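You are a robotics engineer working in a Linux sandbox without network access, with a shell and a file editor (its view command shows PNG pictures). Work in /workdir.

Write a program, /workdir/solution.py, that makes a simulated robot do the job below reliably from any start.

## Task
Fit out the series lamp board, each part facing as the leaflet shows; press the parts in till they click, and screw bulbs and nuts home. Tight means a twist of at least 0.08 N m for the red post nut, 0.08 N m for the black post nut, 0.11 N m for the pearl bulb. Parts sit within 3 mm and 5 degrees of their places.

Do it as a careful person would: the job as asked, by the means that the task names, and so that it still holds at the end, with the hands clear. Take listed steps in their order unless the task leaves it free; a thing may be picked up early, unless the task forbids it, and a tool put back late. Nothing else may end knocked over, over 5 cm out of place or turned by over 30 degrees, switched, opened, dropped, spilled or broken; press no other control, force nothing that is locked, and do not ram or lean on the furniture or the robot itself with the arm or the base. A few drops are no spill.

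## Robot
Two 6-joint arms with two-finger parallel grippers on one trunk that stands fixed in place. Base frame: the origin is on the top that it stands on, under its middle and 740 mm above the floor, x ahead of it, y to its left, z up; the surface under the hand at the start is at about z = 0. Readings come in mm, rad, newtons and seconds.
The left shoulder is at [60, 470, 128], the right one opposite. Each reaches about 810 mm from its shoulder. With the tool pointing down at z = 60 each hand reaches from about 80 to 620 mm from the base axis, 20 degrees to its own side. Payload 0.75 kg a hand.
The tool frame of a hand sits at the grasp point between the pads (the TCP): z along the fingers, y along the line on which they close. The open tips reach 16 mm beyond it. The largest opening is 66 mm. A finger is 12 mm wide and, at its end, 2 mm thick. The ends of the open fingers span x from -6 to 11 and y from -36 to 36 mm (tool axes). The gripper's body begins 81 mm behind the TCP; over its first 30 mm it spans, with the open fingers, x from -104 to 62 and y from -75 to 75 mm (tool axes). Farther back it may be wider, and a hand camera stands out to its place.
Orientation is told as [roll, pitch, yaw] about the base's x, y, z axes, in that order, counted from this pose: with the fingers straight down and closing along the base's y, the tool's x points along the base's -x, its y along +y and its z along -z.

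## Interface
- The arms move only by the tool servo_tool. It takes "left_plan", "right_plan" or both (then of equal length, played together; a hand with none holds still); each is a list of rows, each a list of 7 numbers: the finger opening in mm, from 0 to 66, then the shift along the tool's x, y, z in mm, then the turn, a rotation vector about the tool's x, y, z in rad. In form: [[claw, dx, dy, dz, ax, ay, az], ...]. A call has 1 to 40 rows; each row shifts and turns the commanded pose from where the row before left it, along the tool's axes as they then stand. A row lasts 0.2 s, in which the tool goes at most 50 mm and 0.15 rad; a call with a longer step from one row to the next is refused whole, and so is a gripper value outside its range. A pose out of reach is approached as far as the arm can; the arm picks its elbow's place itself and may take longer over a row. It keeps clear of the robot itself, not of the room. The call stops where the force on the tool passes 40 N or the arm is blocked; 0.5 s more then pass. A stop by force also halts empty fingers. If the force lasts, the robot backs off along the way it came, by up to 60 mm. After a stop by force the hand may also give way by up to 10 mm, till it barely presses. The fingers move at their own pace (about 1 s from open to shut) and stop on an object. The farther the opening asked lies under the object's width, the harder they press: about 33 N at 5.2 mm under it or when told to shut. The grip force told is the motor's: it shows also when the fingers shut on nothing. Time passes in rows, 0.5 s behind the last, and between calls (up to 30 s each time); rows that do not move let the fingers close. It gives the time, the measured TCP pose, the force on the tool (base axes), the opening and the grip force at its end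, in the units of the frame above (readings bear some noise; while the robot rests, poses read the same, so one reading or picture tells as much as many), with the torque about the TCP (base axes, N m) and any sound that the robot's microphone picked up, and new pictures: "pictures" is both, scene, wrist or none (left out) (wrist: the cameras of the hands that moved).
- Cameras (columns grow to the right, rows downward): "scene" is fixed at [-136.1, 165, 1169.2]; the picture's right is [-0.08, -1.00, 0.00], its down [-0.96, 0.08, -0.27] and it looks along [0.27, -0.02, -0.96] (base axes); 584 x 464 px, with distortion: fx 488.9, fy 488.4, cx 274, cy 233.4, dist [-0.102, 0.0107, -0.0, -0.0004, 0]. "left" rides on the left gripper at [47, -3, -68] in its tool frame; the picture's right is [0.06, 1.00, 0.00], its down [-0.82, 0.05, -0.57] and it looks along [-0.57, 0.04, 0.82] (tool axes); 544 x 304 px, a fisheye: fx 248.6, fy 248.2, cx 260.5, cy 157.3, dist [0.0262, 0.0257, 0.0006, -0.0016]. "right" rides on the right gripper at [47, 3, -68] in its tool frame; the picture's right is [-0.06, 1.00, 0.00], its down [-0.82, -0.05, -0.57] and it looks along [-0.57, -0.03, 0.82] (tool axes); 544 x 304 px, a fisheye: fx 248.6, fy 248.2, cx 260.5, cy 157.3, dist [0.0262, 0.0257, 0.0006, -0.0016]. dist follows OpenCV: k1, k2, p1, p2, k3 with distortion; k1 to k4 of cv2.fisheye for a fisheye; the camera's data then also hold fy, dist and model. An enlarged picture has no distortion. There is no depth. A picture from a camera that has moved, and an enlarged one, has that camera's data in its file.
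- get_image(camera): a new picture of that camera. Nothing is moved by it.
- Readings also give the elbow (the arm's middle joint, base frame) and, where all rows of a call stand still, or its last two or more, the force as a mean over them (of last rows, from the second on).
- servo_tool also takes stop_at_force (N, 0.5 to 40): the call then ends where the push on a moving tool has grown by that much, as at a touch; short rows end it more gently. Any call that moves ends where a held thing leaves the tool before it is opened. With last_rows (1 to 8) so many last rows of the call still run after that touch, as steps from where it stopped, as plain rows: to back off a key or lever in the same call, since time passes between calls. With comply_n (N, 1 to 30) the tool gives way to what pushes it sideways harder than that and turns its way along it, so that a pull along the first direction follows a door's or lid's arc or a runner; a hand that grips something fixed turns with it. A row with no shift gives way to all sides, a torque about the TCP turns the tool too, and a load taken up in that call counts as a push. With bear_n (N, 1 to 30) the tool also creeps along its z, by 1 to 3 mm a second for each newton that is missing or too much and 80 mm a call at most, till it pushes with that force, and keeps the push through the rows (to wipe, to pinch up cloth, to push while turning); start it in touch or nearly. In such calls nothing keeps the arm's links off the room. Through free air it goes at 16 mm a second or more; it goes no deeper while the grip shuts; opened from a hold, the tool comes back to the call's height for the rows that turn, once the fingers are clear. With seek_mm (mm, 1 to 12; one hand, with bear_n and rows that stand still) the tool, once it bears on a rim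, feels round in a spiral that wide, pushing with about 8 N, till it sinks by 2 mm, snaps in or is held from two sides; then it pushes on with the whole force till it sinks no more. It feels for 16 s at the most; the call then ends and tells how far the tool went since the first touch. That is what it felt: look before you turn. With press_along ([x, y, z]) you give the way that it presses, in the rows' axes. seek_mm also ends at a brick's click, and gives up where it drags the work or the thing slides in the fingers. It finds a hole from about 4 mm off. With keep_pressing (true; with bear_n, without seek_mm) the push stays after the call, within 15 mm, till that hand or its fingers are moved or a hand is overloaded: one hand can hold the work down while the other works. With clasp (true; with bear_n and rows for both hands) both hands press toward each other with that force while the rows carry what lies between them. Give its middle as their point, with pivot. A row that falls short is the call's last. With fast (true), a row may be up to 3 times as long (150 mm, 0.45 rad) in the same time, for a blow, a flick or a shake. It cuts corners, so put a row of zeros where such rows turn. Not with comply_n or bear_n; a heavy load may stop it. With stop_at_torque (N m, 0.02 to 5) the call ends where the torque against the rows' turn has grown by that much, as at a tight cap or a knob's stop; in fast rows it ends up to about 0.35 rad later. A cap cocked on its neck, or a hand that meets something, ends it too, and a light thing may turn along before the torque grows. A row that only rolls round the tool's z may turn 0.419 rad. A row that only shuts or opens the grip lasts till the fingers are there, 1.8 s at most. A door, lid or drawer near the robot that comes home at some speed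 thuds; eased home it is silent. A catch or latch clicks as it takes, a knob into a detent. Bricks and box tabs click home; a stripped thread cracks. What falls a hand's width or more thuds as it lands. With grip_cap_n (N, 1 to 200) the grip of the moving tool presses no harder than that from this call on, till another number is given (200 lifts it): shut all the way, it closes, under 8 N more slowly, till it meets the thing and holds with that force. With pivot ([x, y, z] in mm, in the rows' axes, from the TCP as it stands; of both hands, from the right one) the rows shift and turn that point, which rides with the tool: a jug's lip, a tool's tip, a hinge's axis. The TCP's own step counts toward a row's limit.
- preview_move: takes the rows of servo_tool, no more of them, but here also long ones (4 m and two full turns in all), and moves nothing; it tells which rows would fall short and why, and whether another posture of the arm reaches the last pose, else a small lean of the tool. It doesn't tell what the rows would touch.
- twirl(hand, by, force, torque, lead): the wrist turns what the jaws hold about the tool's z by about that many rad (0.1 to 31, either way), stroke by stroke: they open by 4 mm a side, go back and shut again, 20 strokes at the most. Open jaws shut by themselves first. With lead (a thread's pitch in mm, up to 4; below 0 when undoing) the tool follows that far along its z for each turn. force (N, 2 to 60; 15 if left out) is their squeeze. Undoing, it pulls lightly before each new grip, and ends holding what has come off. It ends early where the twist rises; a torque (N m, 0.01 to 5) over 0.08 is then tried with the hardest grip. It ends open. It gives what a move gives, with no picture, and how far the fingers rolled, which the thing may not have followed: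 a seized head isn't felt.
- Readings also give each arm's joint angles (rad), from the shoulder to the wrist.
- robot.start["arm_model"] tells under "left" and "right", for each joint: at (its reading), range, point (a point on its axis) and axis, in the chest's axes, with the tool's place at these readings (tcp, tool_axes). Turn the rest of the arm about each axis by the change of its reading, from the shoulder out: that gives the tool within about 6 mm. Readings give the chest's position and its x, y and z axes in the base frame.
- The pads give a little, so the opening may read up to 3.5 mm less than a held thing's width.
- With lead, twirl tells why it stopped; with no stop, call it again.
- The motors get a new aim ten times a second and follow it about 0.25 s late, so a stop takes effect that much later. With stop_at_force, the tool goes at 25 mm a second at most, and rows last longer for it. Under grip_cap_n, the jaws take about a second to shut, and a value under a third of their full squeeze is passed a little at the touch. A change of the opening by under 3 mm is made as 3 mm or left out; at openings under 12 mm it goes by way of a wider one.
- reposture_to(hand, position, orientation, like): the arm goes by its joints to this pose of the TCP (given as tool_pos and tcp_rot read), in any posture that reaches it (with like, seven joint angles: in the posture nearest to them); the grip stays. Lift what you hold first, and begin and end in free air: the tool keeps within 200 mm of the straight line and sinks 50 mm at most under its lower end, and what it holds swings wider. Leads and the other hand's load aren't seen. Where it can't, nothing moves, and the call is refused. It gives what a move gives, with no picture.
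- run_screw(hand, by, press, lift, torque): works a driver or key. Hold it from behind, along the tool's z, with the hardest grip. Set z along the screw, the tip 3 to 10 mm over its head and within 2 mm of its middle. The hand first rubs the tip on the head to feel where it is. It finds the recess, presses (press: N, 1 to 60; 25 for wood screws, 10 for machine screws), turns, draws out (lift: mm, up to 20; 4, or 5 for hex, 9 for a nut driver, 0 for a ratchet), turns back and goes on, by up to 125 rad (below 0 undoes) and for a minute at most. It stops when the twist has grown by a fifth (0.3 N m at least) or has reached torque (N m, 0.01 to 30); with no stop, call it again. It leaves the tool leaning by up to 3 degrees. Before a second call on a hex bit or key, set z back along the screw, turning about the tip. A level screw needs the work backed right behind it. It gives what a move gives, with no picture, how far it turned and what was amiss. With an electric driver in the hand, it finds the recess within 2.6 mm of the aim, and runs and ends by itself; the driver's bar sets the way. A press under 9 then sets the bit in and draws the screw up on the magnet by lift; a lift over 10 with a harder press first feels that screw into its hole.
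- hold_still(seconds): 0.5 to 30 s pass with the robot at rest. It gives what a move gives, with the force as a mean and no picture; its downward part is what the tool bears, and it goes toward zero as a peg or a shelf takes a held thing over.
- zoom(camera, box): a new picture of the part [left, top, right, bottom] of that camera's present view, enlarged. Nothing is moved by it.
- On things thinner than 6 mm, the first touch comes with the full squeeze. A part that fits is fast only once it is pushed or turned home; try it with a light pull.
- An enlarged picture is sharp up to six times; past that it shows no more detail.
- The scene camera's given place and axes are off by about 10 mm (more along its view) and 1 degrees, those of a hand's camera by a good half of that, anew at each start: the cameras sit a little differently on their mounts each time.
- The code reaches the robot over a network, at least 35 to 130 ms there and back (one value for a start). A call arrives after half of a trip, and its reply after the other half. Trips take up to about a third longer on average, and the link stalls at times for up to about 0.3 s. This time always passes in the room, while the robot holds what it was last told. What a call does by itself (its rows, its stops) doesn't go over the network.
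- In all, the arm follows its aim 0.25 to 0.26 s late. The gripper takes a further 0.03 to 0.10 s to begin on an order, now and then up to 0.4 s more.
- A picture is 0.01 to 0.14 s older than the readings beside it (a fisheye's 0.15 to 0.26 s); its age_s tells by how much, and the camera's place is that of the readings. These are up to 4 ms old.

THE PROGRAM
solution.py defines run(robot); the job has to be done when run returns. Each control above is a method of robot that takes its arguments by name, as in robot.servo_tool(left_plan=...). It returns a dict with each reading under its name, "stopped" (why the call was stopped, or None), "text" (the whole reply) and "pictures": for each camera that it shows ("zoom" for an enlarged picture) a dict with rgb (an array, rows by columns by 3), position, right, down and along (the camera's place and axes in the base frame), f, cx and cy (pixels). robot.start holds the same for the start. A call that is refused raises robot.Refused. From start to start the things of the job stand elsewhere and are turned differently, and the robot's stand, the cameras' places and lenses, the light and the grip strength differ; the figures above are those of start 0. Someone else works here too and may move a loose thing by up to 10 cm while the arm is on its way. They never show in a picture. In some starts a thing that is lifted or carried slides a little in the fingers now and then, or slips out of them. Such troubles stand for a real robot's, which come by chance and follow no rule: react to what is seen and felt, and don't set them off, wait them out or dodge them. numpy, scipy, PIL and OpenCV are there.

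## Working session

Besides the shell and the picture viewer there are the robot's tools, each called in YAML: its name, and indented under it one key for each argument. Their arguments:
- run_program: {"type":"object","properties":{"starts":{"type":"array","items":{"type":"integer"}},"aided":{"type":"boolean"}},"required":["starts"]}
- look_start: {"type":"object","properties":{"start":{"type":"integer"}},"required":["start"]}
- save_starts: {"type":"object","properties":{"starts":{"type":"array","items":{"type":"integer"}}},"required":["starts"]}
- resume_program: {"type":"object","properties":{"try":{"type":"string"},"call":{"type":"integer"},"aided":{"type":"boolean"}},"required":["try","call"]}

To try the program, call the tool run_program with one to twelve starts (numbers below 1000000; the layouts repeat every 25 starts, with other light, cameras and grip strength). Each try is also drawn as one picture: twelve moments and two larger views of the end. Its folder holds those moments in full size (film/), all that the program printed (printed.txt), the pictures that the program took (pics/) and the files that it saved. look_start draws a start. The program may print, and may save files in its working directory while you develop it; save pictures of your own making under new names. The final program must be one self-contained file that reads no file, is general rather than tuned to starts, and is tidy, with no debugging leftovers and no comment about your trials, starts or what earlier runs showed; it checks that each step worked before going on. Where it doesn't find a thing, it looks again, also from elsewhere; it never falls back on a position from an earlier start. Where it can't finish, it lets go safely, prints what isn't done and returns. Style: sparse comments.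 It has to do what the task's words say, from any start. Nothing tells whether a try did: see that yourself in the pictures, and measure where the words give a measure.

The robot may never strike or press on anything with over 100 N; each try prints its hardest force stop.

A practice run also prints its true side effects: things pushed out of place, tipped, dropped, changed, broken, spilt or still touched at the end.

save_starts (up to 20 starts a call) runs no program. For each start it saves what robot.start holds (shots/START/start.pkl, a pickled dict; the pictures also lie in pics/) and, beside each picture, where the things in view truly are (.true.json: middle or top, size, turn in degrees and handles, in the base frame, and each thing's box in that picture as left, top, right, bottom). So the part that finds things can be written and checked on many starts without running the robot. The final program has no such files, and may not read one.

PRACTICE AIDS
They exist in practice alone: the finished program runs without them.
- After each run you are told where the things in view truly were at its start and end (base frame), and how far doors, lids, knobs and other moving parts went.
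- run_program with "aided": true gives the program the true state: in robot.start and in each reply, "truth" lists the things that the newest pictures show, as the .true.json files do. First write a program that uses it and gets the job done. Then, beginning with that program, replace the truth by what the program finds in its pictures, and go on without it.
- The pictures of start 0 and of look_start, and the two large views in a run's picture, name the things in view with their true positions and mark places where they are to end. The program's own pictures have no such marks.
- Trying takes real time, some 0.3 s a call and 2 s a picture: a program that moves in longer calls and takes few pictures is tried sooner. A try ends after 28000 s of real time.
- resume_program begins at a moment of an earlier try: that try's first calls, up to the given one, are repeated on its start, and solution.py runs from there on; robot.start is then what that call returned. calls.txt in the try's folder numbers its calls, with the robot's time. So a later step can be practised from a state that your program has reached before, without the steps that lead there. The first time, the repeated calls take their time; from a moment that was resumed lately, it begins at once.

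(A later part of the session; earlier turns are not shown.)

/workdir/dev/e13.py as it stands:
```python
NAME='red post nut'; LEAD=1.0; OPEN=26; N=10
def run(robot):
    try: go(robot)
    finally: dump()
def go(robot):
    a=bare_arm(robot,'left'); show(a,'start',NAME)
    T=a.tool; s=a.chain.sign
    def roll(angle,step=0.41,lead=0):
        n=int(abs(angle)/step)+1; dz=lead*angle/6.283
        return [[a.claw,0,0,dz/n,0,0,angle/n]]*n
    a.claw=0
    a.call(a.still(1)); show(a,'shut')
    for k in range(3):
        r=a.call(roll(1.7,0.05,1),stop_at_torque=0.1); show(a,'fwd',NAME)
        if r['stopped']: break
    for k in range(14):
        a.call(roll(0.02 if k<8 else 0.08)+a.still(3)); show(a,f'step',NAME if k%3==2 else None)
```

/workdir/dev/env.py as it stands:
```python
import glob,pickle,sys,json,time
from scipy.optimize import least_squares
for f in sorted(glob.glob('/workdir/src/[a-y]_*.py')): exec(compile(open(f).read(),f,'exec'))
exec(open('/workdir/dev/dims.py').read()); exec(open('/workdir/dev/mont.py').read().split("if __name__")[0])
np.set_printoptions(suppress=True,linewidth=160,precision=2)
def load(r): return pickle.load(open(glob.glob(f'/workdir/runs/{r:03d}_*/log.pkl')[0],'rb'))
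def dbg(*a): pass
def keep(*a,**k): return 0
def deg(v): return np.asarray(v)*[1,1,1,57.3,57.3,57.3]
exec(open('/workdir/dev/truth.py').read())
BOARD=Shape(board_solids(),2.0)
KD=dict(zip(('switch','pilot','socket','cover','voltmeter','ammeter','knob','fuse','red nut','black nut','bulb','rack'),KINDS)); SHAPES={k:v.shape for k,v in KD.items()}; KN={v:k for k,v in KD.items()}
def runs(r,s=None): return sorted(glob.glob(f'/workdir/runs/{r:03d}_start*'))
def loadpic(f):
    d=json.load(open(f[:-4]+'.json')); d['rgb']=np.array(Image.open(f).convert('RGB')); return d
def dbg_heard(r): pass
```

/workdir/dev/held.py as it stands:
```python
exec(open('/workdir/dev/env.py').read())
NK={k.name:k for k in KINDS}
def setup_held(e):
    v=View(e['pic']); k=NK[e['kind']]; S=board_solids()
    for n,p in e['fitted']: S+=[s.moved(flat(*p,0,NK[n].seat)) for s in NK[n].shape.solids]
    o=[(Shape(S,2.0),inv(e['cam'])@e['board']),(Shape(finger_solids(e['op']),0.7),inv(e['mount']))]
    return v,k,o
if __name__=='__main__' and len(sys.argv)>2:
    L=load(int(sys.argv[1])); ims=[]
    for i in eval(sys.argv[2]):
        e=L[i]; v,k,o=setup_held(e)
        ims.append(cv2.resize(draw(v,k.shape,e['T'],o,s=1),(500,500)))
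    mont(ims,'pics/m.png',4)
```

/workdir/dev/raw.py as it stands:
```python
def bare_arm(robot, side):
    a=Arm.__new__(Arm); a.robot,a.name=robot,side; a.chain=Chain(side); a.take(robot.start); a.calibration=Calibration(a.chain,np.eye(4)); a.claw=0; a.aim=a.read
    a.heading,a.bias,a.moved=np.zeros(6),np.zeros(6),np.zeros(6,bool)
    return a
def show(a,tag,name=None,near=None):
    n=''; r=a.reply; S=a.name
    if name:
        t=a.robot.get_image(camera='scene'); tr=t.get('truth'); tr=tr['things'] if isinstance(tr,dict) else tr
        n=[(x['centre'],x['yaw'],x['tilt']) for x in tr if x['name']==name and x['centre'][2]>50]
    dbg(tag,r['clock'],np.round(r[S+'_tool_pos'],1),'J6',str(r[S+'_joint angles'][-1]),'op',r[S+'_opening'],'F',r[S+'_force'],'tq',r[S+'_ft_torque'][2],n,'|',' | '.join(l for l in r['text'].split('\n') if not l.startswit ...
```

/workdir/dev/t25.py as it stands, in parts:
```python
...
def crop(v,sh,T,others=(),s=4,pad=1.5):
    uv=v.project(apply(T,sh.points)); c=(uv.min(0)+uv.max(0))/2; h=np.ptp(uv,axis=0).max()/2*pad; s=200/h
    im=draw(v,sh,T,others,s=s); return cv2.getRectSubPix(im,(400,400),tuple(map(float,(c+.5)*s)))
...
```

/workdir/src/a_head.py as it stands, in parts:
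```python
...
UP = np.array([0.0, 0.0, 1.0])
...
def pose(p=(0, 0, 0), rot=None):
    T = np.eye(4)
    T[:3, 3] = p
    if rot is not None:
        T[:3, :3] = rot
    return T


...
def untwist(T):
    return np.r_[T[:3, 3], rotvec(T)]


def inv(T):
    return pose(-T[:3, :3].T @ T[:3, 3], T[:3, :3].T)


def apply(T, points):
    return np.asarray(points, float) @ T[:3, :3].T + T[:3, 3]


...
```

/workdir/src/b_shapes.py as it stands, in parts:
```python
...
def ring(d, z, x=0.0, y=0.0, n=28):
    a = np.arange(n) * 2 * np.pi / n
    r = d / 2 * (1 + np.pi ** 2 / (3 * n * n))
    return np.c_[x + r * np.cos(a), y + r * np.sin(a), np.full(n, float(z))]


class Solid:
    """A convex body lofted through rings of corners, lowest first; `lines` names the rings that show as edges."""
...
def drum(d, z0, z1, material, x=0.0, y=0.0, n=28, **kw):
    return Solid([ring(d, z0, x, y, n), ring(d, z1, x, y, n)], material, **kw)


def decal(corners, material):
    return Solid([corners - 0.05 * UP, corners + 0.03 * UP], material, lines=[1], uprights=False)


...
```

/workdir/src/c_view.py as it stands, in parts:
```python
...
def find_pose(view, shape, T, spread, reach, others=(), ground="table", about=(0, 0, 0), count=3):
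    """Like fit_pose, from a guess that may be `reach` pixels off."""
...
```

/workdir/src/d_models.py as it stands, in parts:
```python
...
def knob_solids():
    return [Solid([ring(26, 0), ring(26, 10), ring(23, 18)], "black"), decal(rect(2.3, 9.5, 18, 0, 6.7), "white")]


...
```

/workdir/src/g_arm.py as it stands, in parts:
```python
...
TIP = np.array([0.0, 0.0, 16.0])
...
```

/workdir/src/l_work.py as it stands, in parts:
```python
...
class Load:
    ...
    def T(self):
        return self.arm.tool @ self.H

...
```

View /workdir/runs/021_start2/film.png

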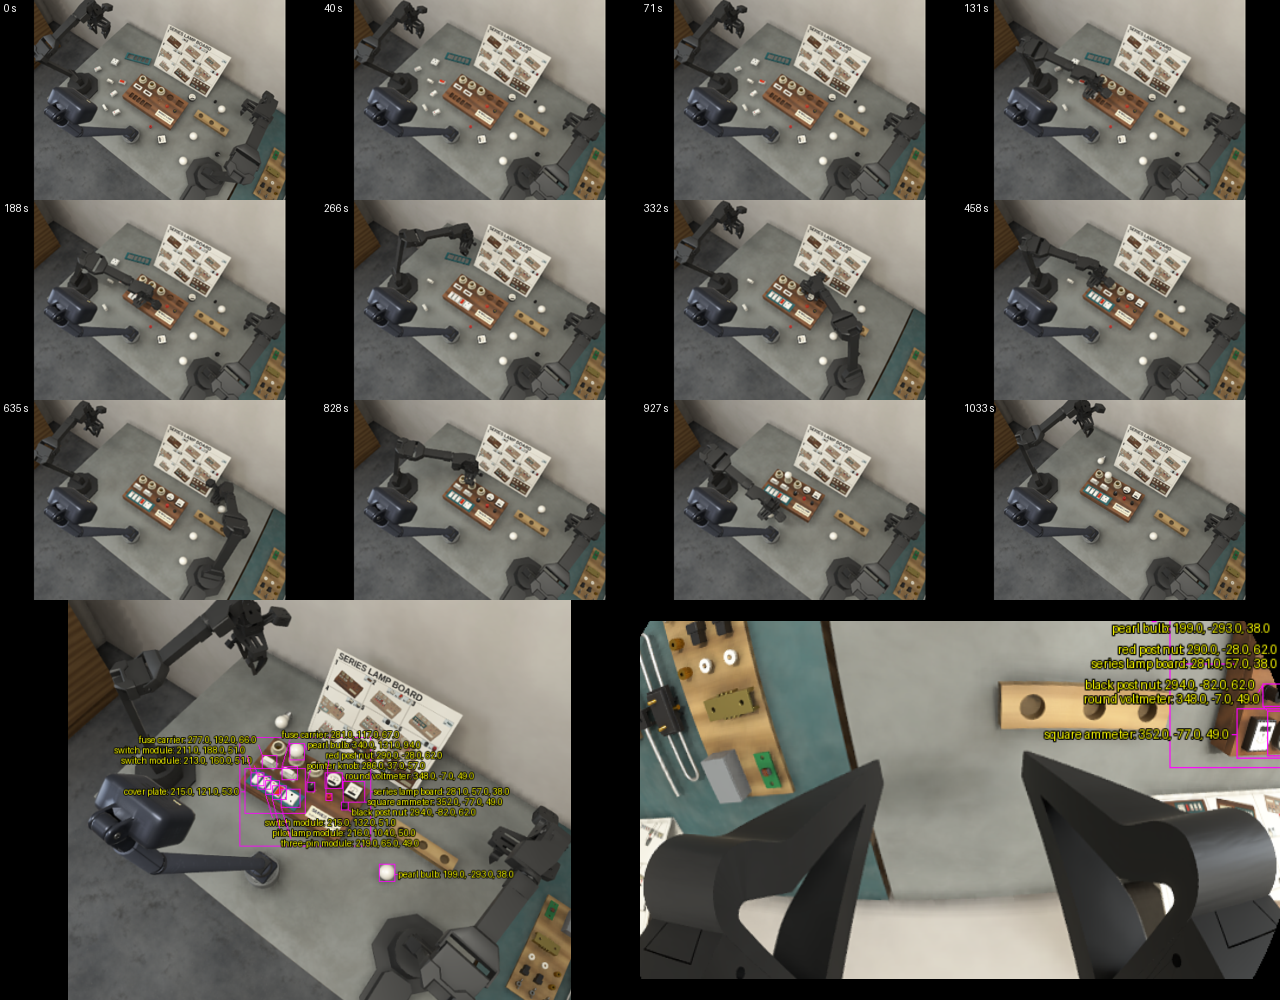

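```bash
cd /workdir && grep -v -e "seen " -e "lacking" -e "  lower" runs/021_start2/dbg.txt | sed 's/| stops so far[^|]*//' | uniq | cut -c1-165 | awk '/== knob/,0' | sed -n '12,400p' | grep -v -e "turned 5.6" -e "settled 0"
```

```text
      at [-0.12  0.45 52.75 -0.02  0.11 -0.13]
    held 66 0.54 [-1.98 -0.1   1.44 -0.03 -6.   -1.43] [-1.98 -0.1   1.44 -0.03 -6.   -1.43]
      at [-2.47 -1.78 48.54 -2.52  5.43  1.16]
      settled 3 [1.47 0.04 2.14]
      REGRIP 23.40
      bear 24 [-0.4, -1.5, 26.5] clock: 401.0
    held 67 0.60 [ 0.01  1.39 -1.69 -0.17 -1.16  0.79] [ 0.01  1.39 -1.69 -0.17 -1.16  0.79]
      at [-1.23 -0.67 49.17  0.73  3.44  0.67]
      bear 30 [-1.7, -0.9, 33.5] clock: 404.0
      at [-1.29  0.36 49.42  1.11  4.35  0.84]
  SETBACK it doesn't click
    held 68 0.80 [ 0.55 -0.   -0.31 -0.08  1.58  0.38] [ 0.55 -0.   -0.31 -0.08  1.58  0.38]
    board 69 0.70 490 [-0.52 -0.65  0.03 -0.02 -0.17  0.09]
    offered [ 0.27  0.07 59.71 -0.03  0.41  0.19]
      at [-0.07  0.81 53.81  0.09  0.67 -0.06]
    held 70 0.56 [-2.36 -0.03  1.44 -0.35 -6.02 -1.6 ] [-2.36 -0.03  1.44 -0.35 -6.02 -1.6 ]
      at [-2.37 -1.79 50.04 -2.96  5.93  1.37]
      settled 1 [-0.04  0.34  1.33]
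      REGRIP 24.50
      HEARD snap 423.80
      bear 24 [-1.8, -4.1, 24.0] clock: 423.8 | heard: snap
      at [-1.14  1.16 47.83  1.23  2.02 -0.74]
== fuse carrier (-135, 4) call 290 clock 426.70
  route left final 1.60 lean 0 w 14 d 4.00 at [ 45.92 250.31] 70.89
    part 71 0.85 0.85 [-1.65 -1.03  0.3   2.74 -0.28 -1.1 ]
    near 73 0.80 [-0.13 -0.73 -0.03 -0.09  0.    0.11]
      settled 2 [ 0.05 -0.88  0.93]
    grip 13.00 14 32.70
    held 74 0.50 [ 1.21  0.1  -0.94  1.53 -0.82  0.08] [ 1.18  0.15 -1.01  0.47 -0.01 -0.45]
    board 75 0.69 449 [ 0.48  0.06  0.19 -0.01 -0.05  0.02]
    offered [-0.09  0.03 64.08 -0.17  0.   -0.19]
      at [ 0.43 -0.42 56.5  -0.28  0.12 -0.25]
      HEARD snap 463.20
      bear 24 [-0.9, 4.6, 25.5] clock: 463.2 | heard: snap
      at [ 0.07 -0.62 51.91 -0.5   0.42 -0.02]
== fuse carrier (-60, 4) call 314 clock 466.30
  route left final 2.04 lean 0 w 14 d 4.00 at [207.26 350.19] 98.72
    part 76 0.86 0.86 [-1.64  0.44 -0.04 -0.85 -0.04 -0.21]
    near 78 0.75 [-0.11 -0.15 -0.19 -0.1  -0.   -0.02]
    grip 13.00 14 32.80
    held 79 0.62 [ 0.18  0.19 -0.52  0.14 -0.26 -0.02] [ 0.17  0.19 -0.54  0.11 -0.12 -0.01]
    board 80 0.68 621 [ 0.69  0.11  0.14 -0.03 -0.01 -0.03]
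      settled 3 [ 0.14  0.13 -0.41]
    offered [-0.13  0.14 63.41  0.07 -0.44  0.01]
      at [-1.05 -0.33 60.29 -0.24  0.15  0.01]
      bear 8 [1.3, -3.2, 14.4] clock: 494.9
      at [-1.05 -0.39 60.19 -0.36  0.15  0.01]
      HEARD snap 510.10
      bear 8 [-2.9, 7.3, -5.5] clock: 510.1 | the left tool went since the first touch: [-0.3, 2.2, -8.1] | heard: snap | stopped in row 8 (left hand): it sank and b
      at [ 1.34 -0.41 52.43 -0.72 -0.18  0.13]
== red nut (85, 4) call 339 clock 513.20
      preview every row is in reach
  route right final 6.45 lean 0 w 16.60 d 5 at [117.79 -50.91] 172.42
    part 81 0.41 0.41 [-0.5   0.93  4.69  0.05 -0.64 -0.  ]
    near 83 0.41 [ 0.09  0.13 -1.9   0.31 -0.09  0.  ]
      settled 2 [ 0.17 -0.66 -0.54]
    grip 15.80 16.60 32.90
    held 84 0.52 [ 1.8   0.09  0.44 -0.03 -0.41 -0.  ] [ 1.79  0.09  0.46 -0.02 -0.37 -0.  ]
    board 85 0.73 329 [-0.45  0.05 -0.02 -0.09 -0.07  0.16]
    offered [-0.53 -0.29 67.13 -0.16 -0.21  0.39]
      at [-0.44 -0.44 61.53 -0.29 -0.21  0.15]
      bear 5 [-1.0, -6.8, 5.9] clock: 547.9
      at [-0.44 -0.45 61.43 -0.29 -0.21  0.27]
      turned 2.99 left 34.70 [ 0.4   1.7  -0.17] 15.50 clock: 551.8
      back [-0.9  -0.28  1.13]
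      back [0.08 0.14 1.13]
      back [0.6  0.32 0.42]
      back [-0.24  0.23 -0.48]
      back [ 0.16  0.1  -0.29]
      back [-0.48 -0.57 -0.41]
      turned 4.81 left 1.52 [-0.06 -0.39 -0.17] 15.50 clock: 606.5
      turned 0.89 left 0.63 [-0.55 -0.49 -0.11] 15.50 clock: 609.0
      back [-0.11 -0.68  0.18]
      turned 0.79 left -0.16 [-0.66 -0.09  0.27] 14.80 clock: 617.6 | stopped in row 10 (right hand): the torque grew by the amount asked; the commanded pose is now 
      snug [0.16, 0.17, 0.18, 0.25]
== black nut (140, 4) call 397 clock 625.90
  route right final 12.43 lean 0 w 16.60 d 5 at [ 496.89 -285.85] 170.12
    part 86 0.56 0.60 [ 0.54 -0.73  4.36 -0.38  0.64 -0.  ]
    near 88 0.53 [ 0.31 -0.82 -1.92 -0.19 -0.03 -0.  ]
      settled 3 [ 0.51 -0.08  0.9 ]
    grip 14.80 16.60 33.20
    held 89 0.69 [ 0.25  0.06  0.96 -0.03 -0.11  0.  ] [ 0.25  0.06  0.96 -0.03 -0.1   0.  ]
    board 90 0.66 203 [-0.17 -0.01  0.67  0.16 -0.1   0.1 ]
      settled 1 [0.47 0.48 0.05]
    offered [ 0.01  0.67 67.95  0.07  0.37  0.12]
      at [ 0.12  0.55 61.56  0.18  0.38  0.11]
      bear 5 [-1.2, -2.4, 8.2] clock: 650.5
      at [-0.17  0.57 60.46  0.24  0.39  0.11]
      turned 2.67 left 35.03 [-0.21 -0.8  -0.03] 14.80 clock: 653.8
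      back [-1.07 -0.57  0.91]
      back [ 1.19 -0.11  1.12]
      back [0.78 0.27 0.81]
      back [0.35 0.57 0.4 ]
      back [-0.46  0.13 -0.12]
      back [-0.3  -0.39 -0.32]
      turned 5.10 left 1.51 [ 1.42 -1.94 -0.33] 14.80 clock: 708.8
      turned 0.61 left 0.90 [ 0.11 -1.64 -0.54] 14.80 clock: 711.3
      back [-0.21 -0.71 -0.04]
      turned 1.24 left -0.33 [-1.29  1.75 -0.13] 14.80 clock: 720.7 | stopped in row 15 (right hand): the torque grew by the amount asked; the commanded pose is now 
      snug [0.15, 0.14, 0.18, 0.12, 0.16, 0.18, 0.24, 0.22]
== bulb (-70, 63) call 458 clock 734.40
      preview every row is in reach
  route right [100.  80.] 2.91 lean 0 w 44 d 14 at [  58.97 -312.78] 32.99
    part 91 0.68 0.68 [ 0.63 -1.11  0.24 -0.04 -0.12 -0.  ]
    near 93 0.87 [ 0.42  0.54 -0.11  0.58 -0.31  0.  ]
      settled 3 [ 0.38 -0.79 -0.08]
    grip 40.70 44 32.90
      crossing 270 150 7.44 47
    held 94 0.67 [ 0.76 -0.01 -0.24  0.48 -0.83 -0.  ] [ 0.77  0.03 -0.22  0.26 -0.66 -0.  ]
    down [100.31  80.66   1.89] 0.25
      preview every row is in reach
  route left final 1.04 lean 0 w 44 d 14 at [100.31  80.66] -30.35
    part 95 0.71 0.71 [ 1.1  -0.58  1.83 -0.16  0.1  -0.  ]
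    near 97 0.90 [-0.47  0.32  0.18  0.03 -0.01  0.  ]
      settled 2 [-0.39 -0.24  0.74]
    grip 40.70 44 33.00
    held 98 0.69 [ 0.27  0.03  0.73  0.07 -0.6  -0.  ] [ 0.27  0.04  0.72  0.04 -0.53 -0.  ]
    board 99 0.75 659 [ 0.77 -0.29  0.05 -0.02 -0.03 -0.27]
      settled 3 [ 0.28 -0.4  -0.68]
    offered [-0.1   0.48 79.68  0.2   0.32 -0.2 ]
      at [-0.29  0.21 71.69 -0.09  0.28 -0.2 ]
      bear 5 [-2.3, 2.9, 3.6] clock: 810.7
      at [ 0.02 -0.01 66.28 -0.6   0.16 -0.26]
      turned 2.48 left 13.23 [-0.1   0.3  -0.03] 40.70 clock: 814.2 | stopped in row 9 (left hand): the torque grew by the amount asked; the commanded pose is now th
      back [-1.23  0.72 -1.09]
      back [-0.04  0.95 -2.83]
      settled 2 [ 0.14 -0.07  1.06]
      turned 0.16 left 7.39 [ 1.45 -1.3   2.27] 39.20 clock: 833.1 | stopped in row 3 (left hand): the torque grew by the amount asked; the commanded pose is now the
      back [ 0.75 -0.6   0.37]
      back [-0.4   0.15 -3.58]
      settled 1 [-1.37  1.25 -1.98]
      turned 2.98 left -1.28 [-6.89 -6.89 -1.78] 29.20 clock: 855.4
      back [ 9.39 13.77 -5.7 ]
      settled 3 [-0.91  3.72 -5.57]
      back [-15.37 -11.71   4.61]
      settled 3 [ 0.65  0.81 -2.38]
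  SETBACK it has slipped out
  LOST at [328.67  92.66  58.58]
  route right [100.  80.] 2.85 lean 0 w 44 d 14 at [ 451.4  -339.93] 27.06
    part 100 0.82 0.82 [ 0.38  2.48  1.98  0.4  -0.01  0.  ]
    near 102 0.89 [ 0.54 -0.55 -0.48 -0.24 -0.45  0.  ]
      settled 3 [-1.33 -0.87 -1.11]
    grip 40.30 44 32.80
    held 103 0.66 [-0.21  0.09 -0.24  0.22 -0.66 -0.  ] [-0.21  0.1  -0.23  0.14 -0.57 -0.  ]
    down [99.74 82.76  1.74] 0.68
      preview every row is in reach
  route left final 1.02 lean 0 w 44 d 14 at [99.74 82.76] 60.17
    part 104 0.70 0.70 [-1.05 -1.05  1.73 -0.09  0.62  0.  ]
    near 106 0.90 [ 0.39  0.14  0.01 -0.05  0.03  0.  ]
      settled 3 [-0.35 -0.52  1.18]
    grip 40.70 44 33.00
    held 107 0.66 [-0.23 -0.06  0.23 -0.04 -0.92 -0.  ] [-0.22 -0.07  0.24 -0.01 -0.79 -0.  ]
    board 108 0.07 690 [ 6.71  0.16  6.9  -0.09 -0.16  1.08]
    board anew 0.75 [-41.19  24.77   0.09   0.     0.01   2.69]
  SETBACK the board isn't where it was
    held 109 0.52 [-0.11 -0.12 -1.62 -1.25 -1.18 -0.02] [-0.11 -0.12 -1.62 -1.25 -1.18 -0.02]
    board 110 0.70 753 [ 0.95 -0.42  0.09  0.02 -0.03  0.08]
      HALT clock: 957.2 | stopped in row 2 (left hand): the force on the tool passed its limit at 40 N (the readings are from after the stop); the commanded pose is 
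  SETBACK stopped in row 2 (left hand): the force on the tool passed its limit at 40 N (the readings are from after the stop); the commanded pose is now the measured
    held 111 0.14 [-4.82  2.26 -1.75  1.31 -2.92  0.11] [-4.82  2.26 -1.75  1.31 -2.92  0.11]
    held 112 0.20 [-4.92  2.86 -1.85  0.04 -2.3   0.05] [-4.92  2.86 -1.85  0.04 -2.3   0.05]
    down [459.34 279.9   -7.66] 0.18
  route left final 0.74 lean 0 w 44 d 14 at [459.34 279.9 ] 145.45
    part 113 0.05 0.25 [11.61 -1.23 -2.02 -0.12 -0.2  -0.  ]
  SETBACK it isn't where it was
  route left final 0.46 lean 0 w 44 d 14 at [445.22 287.75] 165.52
    part 116 0.05 0.24 [-2.3  -0.32 -2.82 -0.56  0.24 -0.  ]
  SETBACK it isn't where it was
  route left final 0.31 lean 0 w 44 d 14 at [444.35 287.9 ] 25.19
    part 119 0.04 0.21 [ 0.81 -5.56 -7.47 -1.31 -1.44  0.01]
  SETBACK it isn't where it was
  route left final 0.50 lean 0 w 44 d 14 at [444.54 288.06] 166.29
    part 122 0.05 0.23 [-3.22 -0.54 -2.01 -0.64  0.92 -0.  ]
  SETBACK it isn't where it was
  route left final 0.44 lean 0 w 44 d 14 at [444.74 288.05] 164.90
    part 125 0.05 0.23 [-2.85 -0.54 -2.22 -0.36  0.71 -0.  ]
  SETBACK it isn't where it was
  route left final 0.47 lean 0 w 44 d 14 at [444.49 288.19] 165.74
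    part 128 0.04 0.18 [-3.01  5.    1.65  0.35  0.88  0.  ]
  SETBACK it isn't where it was
  route left final 0.44 lean 0 w 44 d 14 at [444.55 288.07] 164.90
    part 131 0.05 0.23 [-2.73 -0.39 -2.09 -0.31  0.66 -0.  ]
  SETBACK it isn't where it was
```

```bash
cd /workdir && awk '/== bulb/,0' runs/021_start2/dbg.txt | sed 's/| stops so far[^|]*//' | sed -n '24,62p' | cut -c1-260; grep -n "servo_tool" runs/021_start2/calls.txt | sed -n '1p'; awk -F'[ :]' '$1>=486 && $1<=522' runs/021_start2/calls.txt | cut -c1-230 | head -50
```

```text
        lower [ 0.74 -0.28  1.72] False
      settled 3 [ 0.28 -0.4  -0.68]
    offered [-0.1   0.48 79.68  0.2   0.32 -0.2 ]
        lower [-0.67  0.73 -7.67] False
        lower [-0.47  0.73 -5.78] False
        lower [ 0.15  0.02 -2.38] False
        lower [ 0.35 -0.08 -0.19] False
      at [-0.29  0.21 71.69 -0.09  0.28 -0.2 ]
      at [-0.29  0.21 71.69 -0.09  0.28 -0.2 ]
      at [-0.29  0.21 71.69 -0.09  0.28 -0.2 ]
      bear 5 [-2.3, 2.9, 3.6] clock: 810.7
      at [ 0.02 -0.01 66.28 -0.6   0.16 -0.26]
      turned 2.48 left 13.23 [-0.1   0.3  -0.03] 40.70 clock: 814.2 | stopped in row 9 (left hand): the torque grew by the amount asked; the commanded pose is now the measured one
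      back [-1.23  0.72 -1.09]
      settled 0 [-1.23  0.72 -1.09]
      turned 5.68 left 7.55 [-0.67  0.51 -2.23] 40.30 clock: 823.6
      back [-0.04  0.95 -2.83]
      settled 2 [ 0.14 -0.07  1.06]
      turned 0.16 left 7.39 [ 1.45 -1.3   2.27] 39.20 clock: 833.1 | stopped in row 3 (left hand): the torque grew by the amount asked; the commanded pose is now the measured one
      back [ 0.75 -0.6   0.37]
      settled 0 [ 0.75 -0.6   0.37]
      turned 5.69 left 1.70 [ 0.54  0.   -2.29] 39.20 clock: 841.2
      back [-0.4   0.15 -3.58]
      settled 1 [-1.37  1.25 -1.98]
      turned 2.98 left -1.28 [-6.89 -6.89 -1.78] 29.20 clock: 855.4
      back [ 9.39 13.77 -5.7 ]
      settled 3 [-0.91  3.72 -5.57]
      back [-15.37 -11.71   4.61]
      settled 3 [ 0.65  0.81 -2.38]
  SETBACK it has slipped out
  LOST at [328.67  92.66  58.58]
  route right [100.  80.] 2.85 lean 0 w 44 d 14 at [ 451.4  -339.93] 27.06
    part 100 0.82 0.82 [ 0.38  2.48  1.98  0.4  -0.01  0.  ]
    near 102 0.89 [ 0.54 -0.55 -0.48 -0.24 -0.45  0.  ]
      settled 3 [-1.33 -0.87 -1.11]
    grip 40.30 44 32.80
    held 103 0.66 [-0.21  0.09 -0.24  0.22 -0.66 -0.  ] [-0.21  0.1  -0.23  0.14 -0.57 -0.  ]
        lower [  0.72   1.44 -10.23] False
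        lower [  0.29  -2.66 -10.01] False
2:2 3.8 s servo_tool
486 790.0 s servo_tool
487 791.0 s servo_tool
488 791.9 s servo_tool
489 793.6 s servo_tool
490 797.8 s servo_tool
491 797.8 s zoom
492 798.0 s get_image
493 799.0 s servo_tool
494 800.0 s servo_tool
495 800.9 s servo_tool
496 801.9 s servo_tool
497 802.8 s servo_tool
498 803.8 s servo_tool
499 804.7 s servo_tool
500 805.7 s servo_tool
501 806.6 s servo_tool
502 807.6 s servo_tool
503 808.5 s servo_tool
504 810.7 s servo_tool
505 811.4 s reposture_to
506 814.2 s servo_tool
507 815.2 s servo_tool
508 818.6 s servo_tool
509 820.1 s servo_tool
510 823.6 s servo_tool
511 824.5 s servo_tool
512 828.4 s servo_tool
513 829.4 s servo_tool
514 830.3 s servo_tool
515 832.0 s servo_tool
516 833.1 s servo_tool
517 834.9 s servo_tool
518 835.8 s servo_tool
519 837.7 s servo_tool
520 841.2 s servo_tool
521 842.2 s servo_tool
522 845.7 s servo_tool
```

```bash
cd /workdir && python3 dev/held.py 21 "(64,66,67,70,99-1,107,109,111)"
```

```text
(no output)
```

View /workdir/pics/m.png

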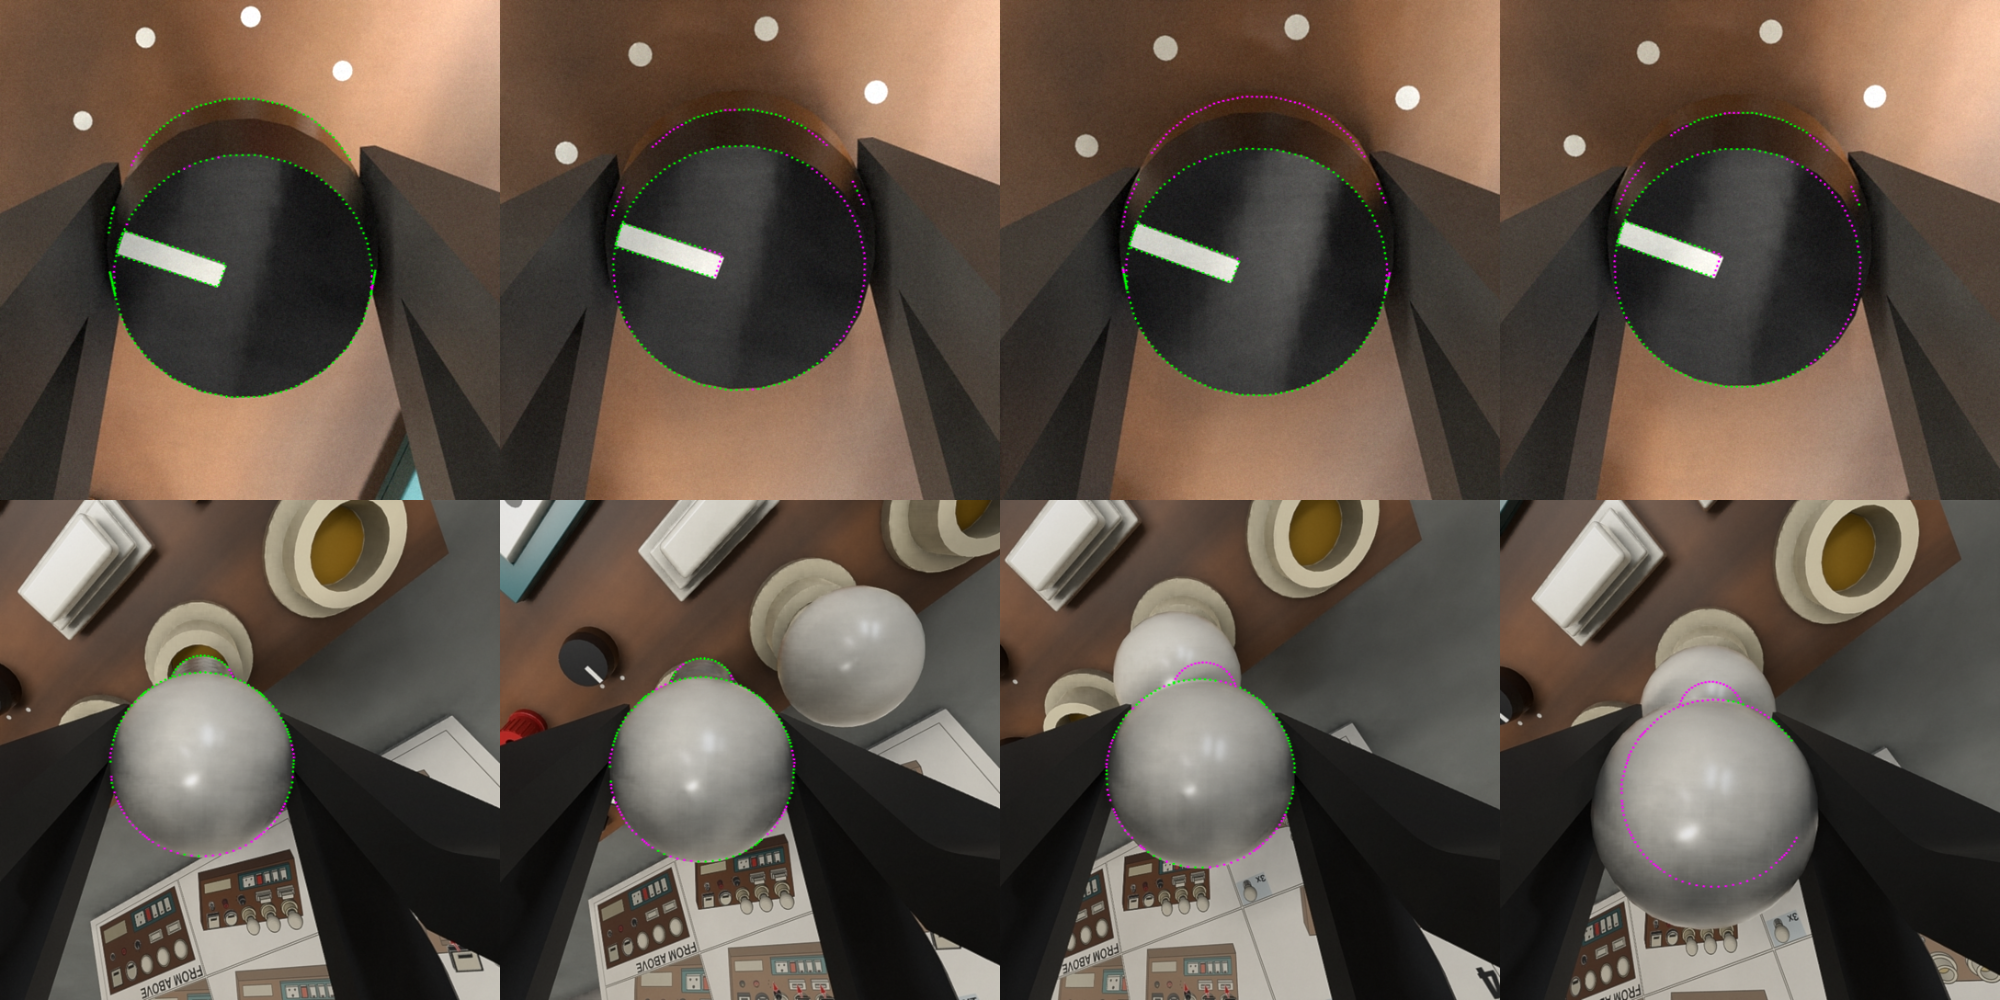

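```bash
cd /workdir && ls runs/021_start2/film; python3 - <<'E'
import glob,numpy as np
from PIL import Image
F=sorted(glob.glob('/workdir/runs/021_start2/film/*.png'))
ims=[Image.open(f).convert('RGB') for f in F[8:11]]
print(ims[0].size)
w,h=ims[0].size
W=Image.new('RGB',(1800,600))
for k,i in enumerate(ims): W.paste(i.crop((int(.3*w),int(.2*h),int(.3*w)+int(.45*h),int(.65*h))).resize((600,600),Image.LANCZOS),(600*k,0))
W.save('pics/m.png')
E
sed -n '1,3p;523,540p' runs/021_start2/calls.txt | cut -c1-200; cat dev/e14.py | head -40
```

```text
00_0s.png
01_40s.png
02_71s.png
03_131s.png
04_188s.png
05_266s.png
06_332s.png
07_458s.png
08_635s.png
09_828s.png
10_927s.png
11_1033s.png
(640, 400)
1 1.2 s reposture_to
2 3.8 s servo_tool
3 4.5 s reposture_to
523 846.7 s servo_tool
524 848.3 s servo_tool
525 855.4 s servo_tool
526 856.5 s servo_tool
527 859.0 s servo_tool
528 860.0 s servo_tool
529 861.0 s servo_tool
530 861.9 s servo_tool
531 863.2 s servo_tool
532 864.6 s servo_tool
533 865.5 s servo_tool
534 866.5 s servo_tool
535 867.5 s servo_tool
536 868.5 s servo_tool
537 869.9 s servo_tool
538 879.6 s servo_tool
539 883.6 s servo_tool
540 883.7 s zoom
NAME='pearl bulb'; LEAD=3.6; OPEN=53; N=5
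def run(robot):
    try: go(robot)
    finally: dump()
def go(robot):
    a=bare_arm(robot,'left'); show(a,'start',NAME)
    T=a.tool; s=a.chain.sign
    def poise(T):
        q=a.joints(T); q[5]=a.chain.inverse(a.aim)[5]
        goal=a.chain.forward(q-a.friction(q)[1]); rows=a.rows(a.aim,[goal]); a.aim=goal
        return rows
    def roll(angle,step=0.41,lead=0):
        n=int(abs(angle)/step)+1; dz=lead*angle/6.283
        a.aim=a.aim@twist([0,0,dz,0,0,angle])
        return [[a.claw,0,0,dz/n,0,0,angle/n]]*n
    trim=np.zeros(3); total=0; stopped=False
    for k in range(N):
        a.claw=0
        a.call(a.still(1)+poise(shift(*trim)@T))
        while 2.8-s*a.q[5]>0.1 and not stopped:
            q0=a.q[5]; ang=min(2.85-s*q0,2.9)
            r=a.call(roll(ang,0.3 if total<4 else 0.08,LEAD),stop_at_torque=0.08)
            T=shift(z=-LEAD*s*(a.q[5]-q0)/6.283)@T; total+=s*(a.q[5]-q0)
            show(a,f'fwd {k} total {total:.2f} want z {T[2,3]:.1f}',NAME)
            stopped=r['stopped']
        if stopped: a.aim=a.read; break
        a.claw=OPEN
        a.call(a.still(1)+roll(-5.7)); show(a,'back')
        trim+=0.5*(T-a.tool)[:3,3]
    a.call(poise(shift(*trim)@T))
    for k in range(24):
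        a.call(roll(0.03 if k<12 else 0.06)+a.still(3)); show(a,f'step lag {s*(a.chain.inverse(a.aim)[5]-a.q[5]):.3f}',NAME if k%3==2 else None)
```

View /workdir/pics/m.png

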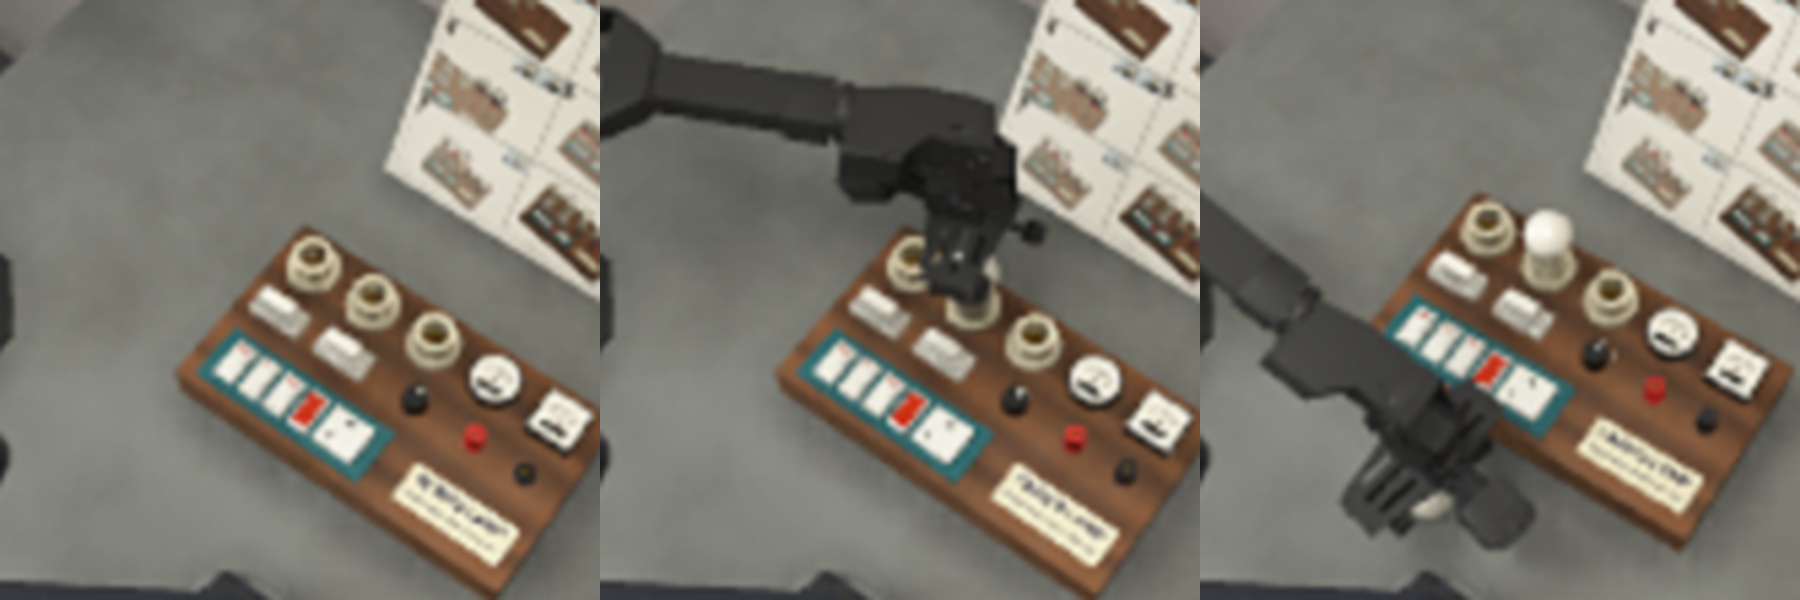

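```bash
cd /workdir && python3 - <<'E'
def sub(p,a,b):
    s=open(p).read(); assert s.count(a)==1,(p,a,s.count(a)); open(p,'w').write(s.replace(a,b))
sub('src/d_models.py','''    return [Solid([ring(26, 0), ring(26, 10), ring(23, 18)], "black"), decal(''','''    return [drum(26, 0, 10, "black", walls="shade"), Solid([ring(26, 10), ring(23, 18)], "black", lines=[1]),
            decal(''')
E
cat > /tmp/a.py <<'E'
exec(open('/workdir/dev/held.py').read().split("if __name__")[0])
for r,I in ((21,(64,66,67,68,70)),(20,(331,))):
  L=load(r)
  for i in I:
    e=L[i]; v,k,o=setup_held(e); H=e['H']; m=e['mount']; about=apply(inv(H),TIP-5*UP); out=''
    for g,sp in ((None,[2.5,2.5,3,.04,.04,.04]),('wood',[2.5,2.5,3,.04,.04,.04]),(None,[1.5,1.5,1.5,.007,.007,.04])):
        f=find_pose(v,k.shape,inv(m)@H,np.array(sp),0.07*v.f[0],o,g,about=about)
        C=pose(TIP-5*UP)
        out+=f" | {f.score:.2f} {deg(untwist(inv(C)@m@f.T@inv(H)@C)).round(1)}"
    print(i,out)
E
python3 /tmp/a.py; ls runs/021_start2; grep -n "def show" -A12 dev/raw.py dev/e13.py | head -30
```

```text
64  | 0.76 [-0.6  0.1 -1.1  0.5 -0.  -0.3] | 0.76 [-0.6  0.1 -1.1  0.5 -0.  -0.3] | 0.76 [-0.6  0.1 -1.   0.4 -0.  -0.3]
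66  | 0.47 [-2.  -0.1  1.4 -0.1 -6.  -1.5] | 0.47 [-2.  -0.1  1.4 -0.1 -6.  -1.5] | 0.61 [ 0.  -0.  -0.1  0.1  0.1  0. ]
67  | 0.59 [ 0.4  1.3 -1.9  0.3 -0.1  1.3] | 0.59 [ 0.4  1.3 -1.9  0.3 -0.1  1.3] | 0.61 [ 0.5  1.4 -2.  -0.1  0.2  1.2]
68  | 0.78 [ 0.5 -0.  -0.3 -0.1  1.6  0.4] | 0.78 [ 0.5 -0.  -0.3 -0.1  1.6  0.4] | 0.77 [ 0.5  0.  -0.4 -0.1  1.4  0.2]
70  | 0.49 [-2.3 -0.   1.4 -0.2 -6.  -1.6] | 0.49 [-2.3 -0.   1.4 -0.2 -6.  -1.6] | 0.62 [-0.  -0.1  0.1  0.2  0.1  0.1]
331  | 0.69 [ 0.7  0.4 -1.2  0.   0.3  0.3] | 0.69 [ 0.7  0.4 -1.2  0.   0.3  0.3] | 0.69 [ 0.7  0.4 -1.2  0.   0.2  0.2]
calls.txt
check.pkl
dbg.txt
film
film.png
log.pkl
pics
printed.txt
solution.py
track.pkl
dev/raw.py:5:def show(a,tag,name=None,near=None):
dev/raw.py-6-    n=''; r=a.reply; S=a.name
dev/raw.py-7-    if name:
dev/raw.py-8-        t=a.robot.get_image(camera='scene'); tr=t.get('truth'); tr=tr['things'] if isinstance(tr,dict) else tr
dev/raw.py-9-        n=[(x['centre'],x['yaw'],x['tilt']) for x in tr if x['name']==name and x['centre'][2]>50]
dev/raw.py-10-    dbg(tag,r['clock'],np.round(r[S+'_tool_pos'],1),'J6',str(r[S+'_joint angles'][-1]),'op',r[S+'_opening'],'F',r[S+'_force'],'tq',r[S+'_ft_torque'][2],n,'|',' | '.join(l for l in r['text'].split('\n') if not l.startswith(('left','right','chest','clock','truth')))[:130])
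```

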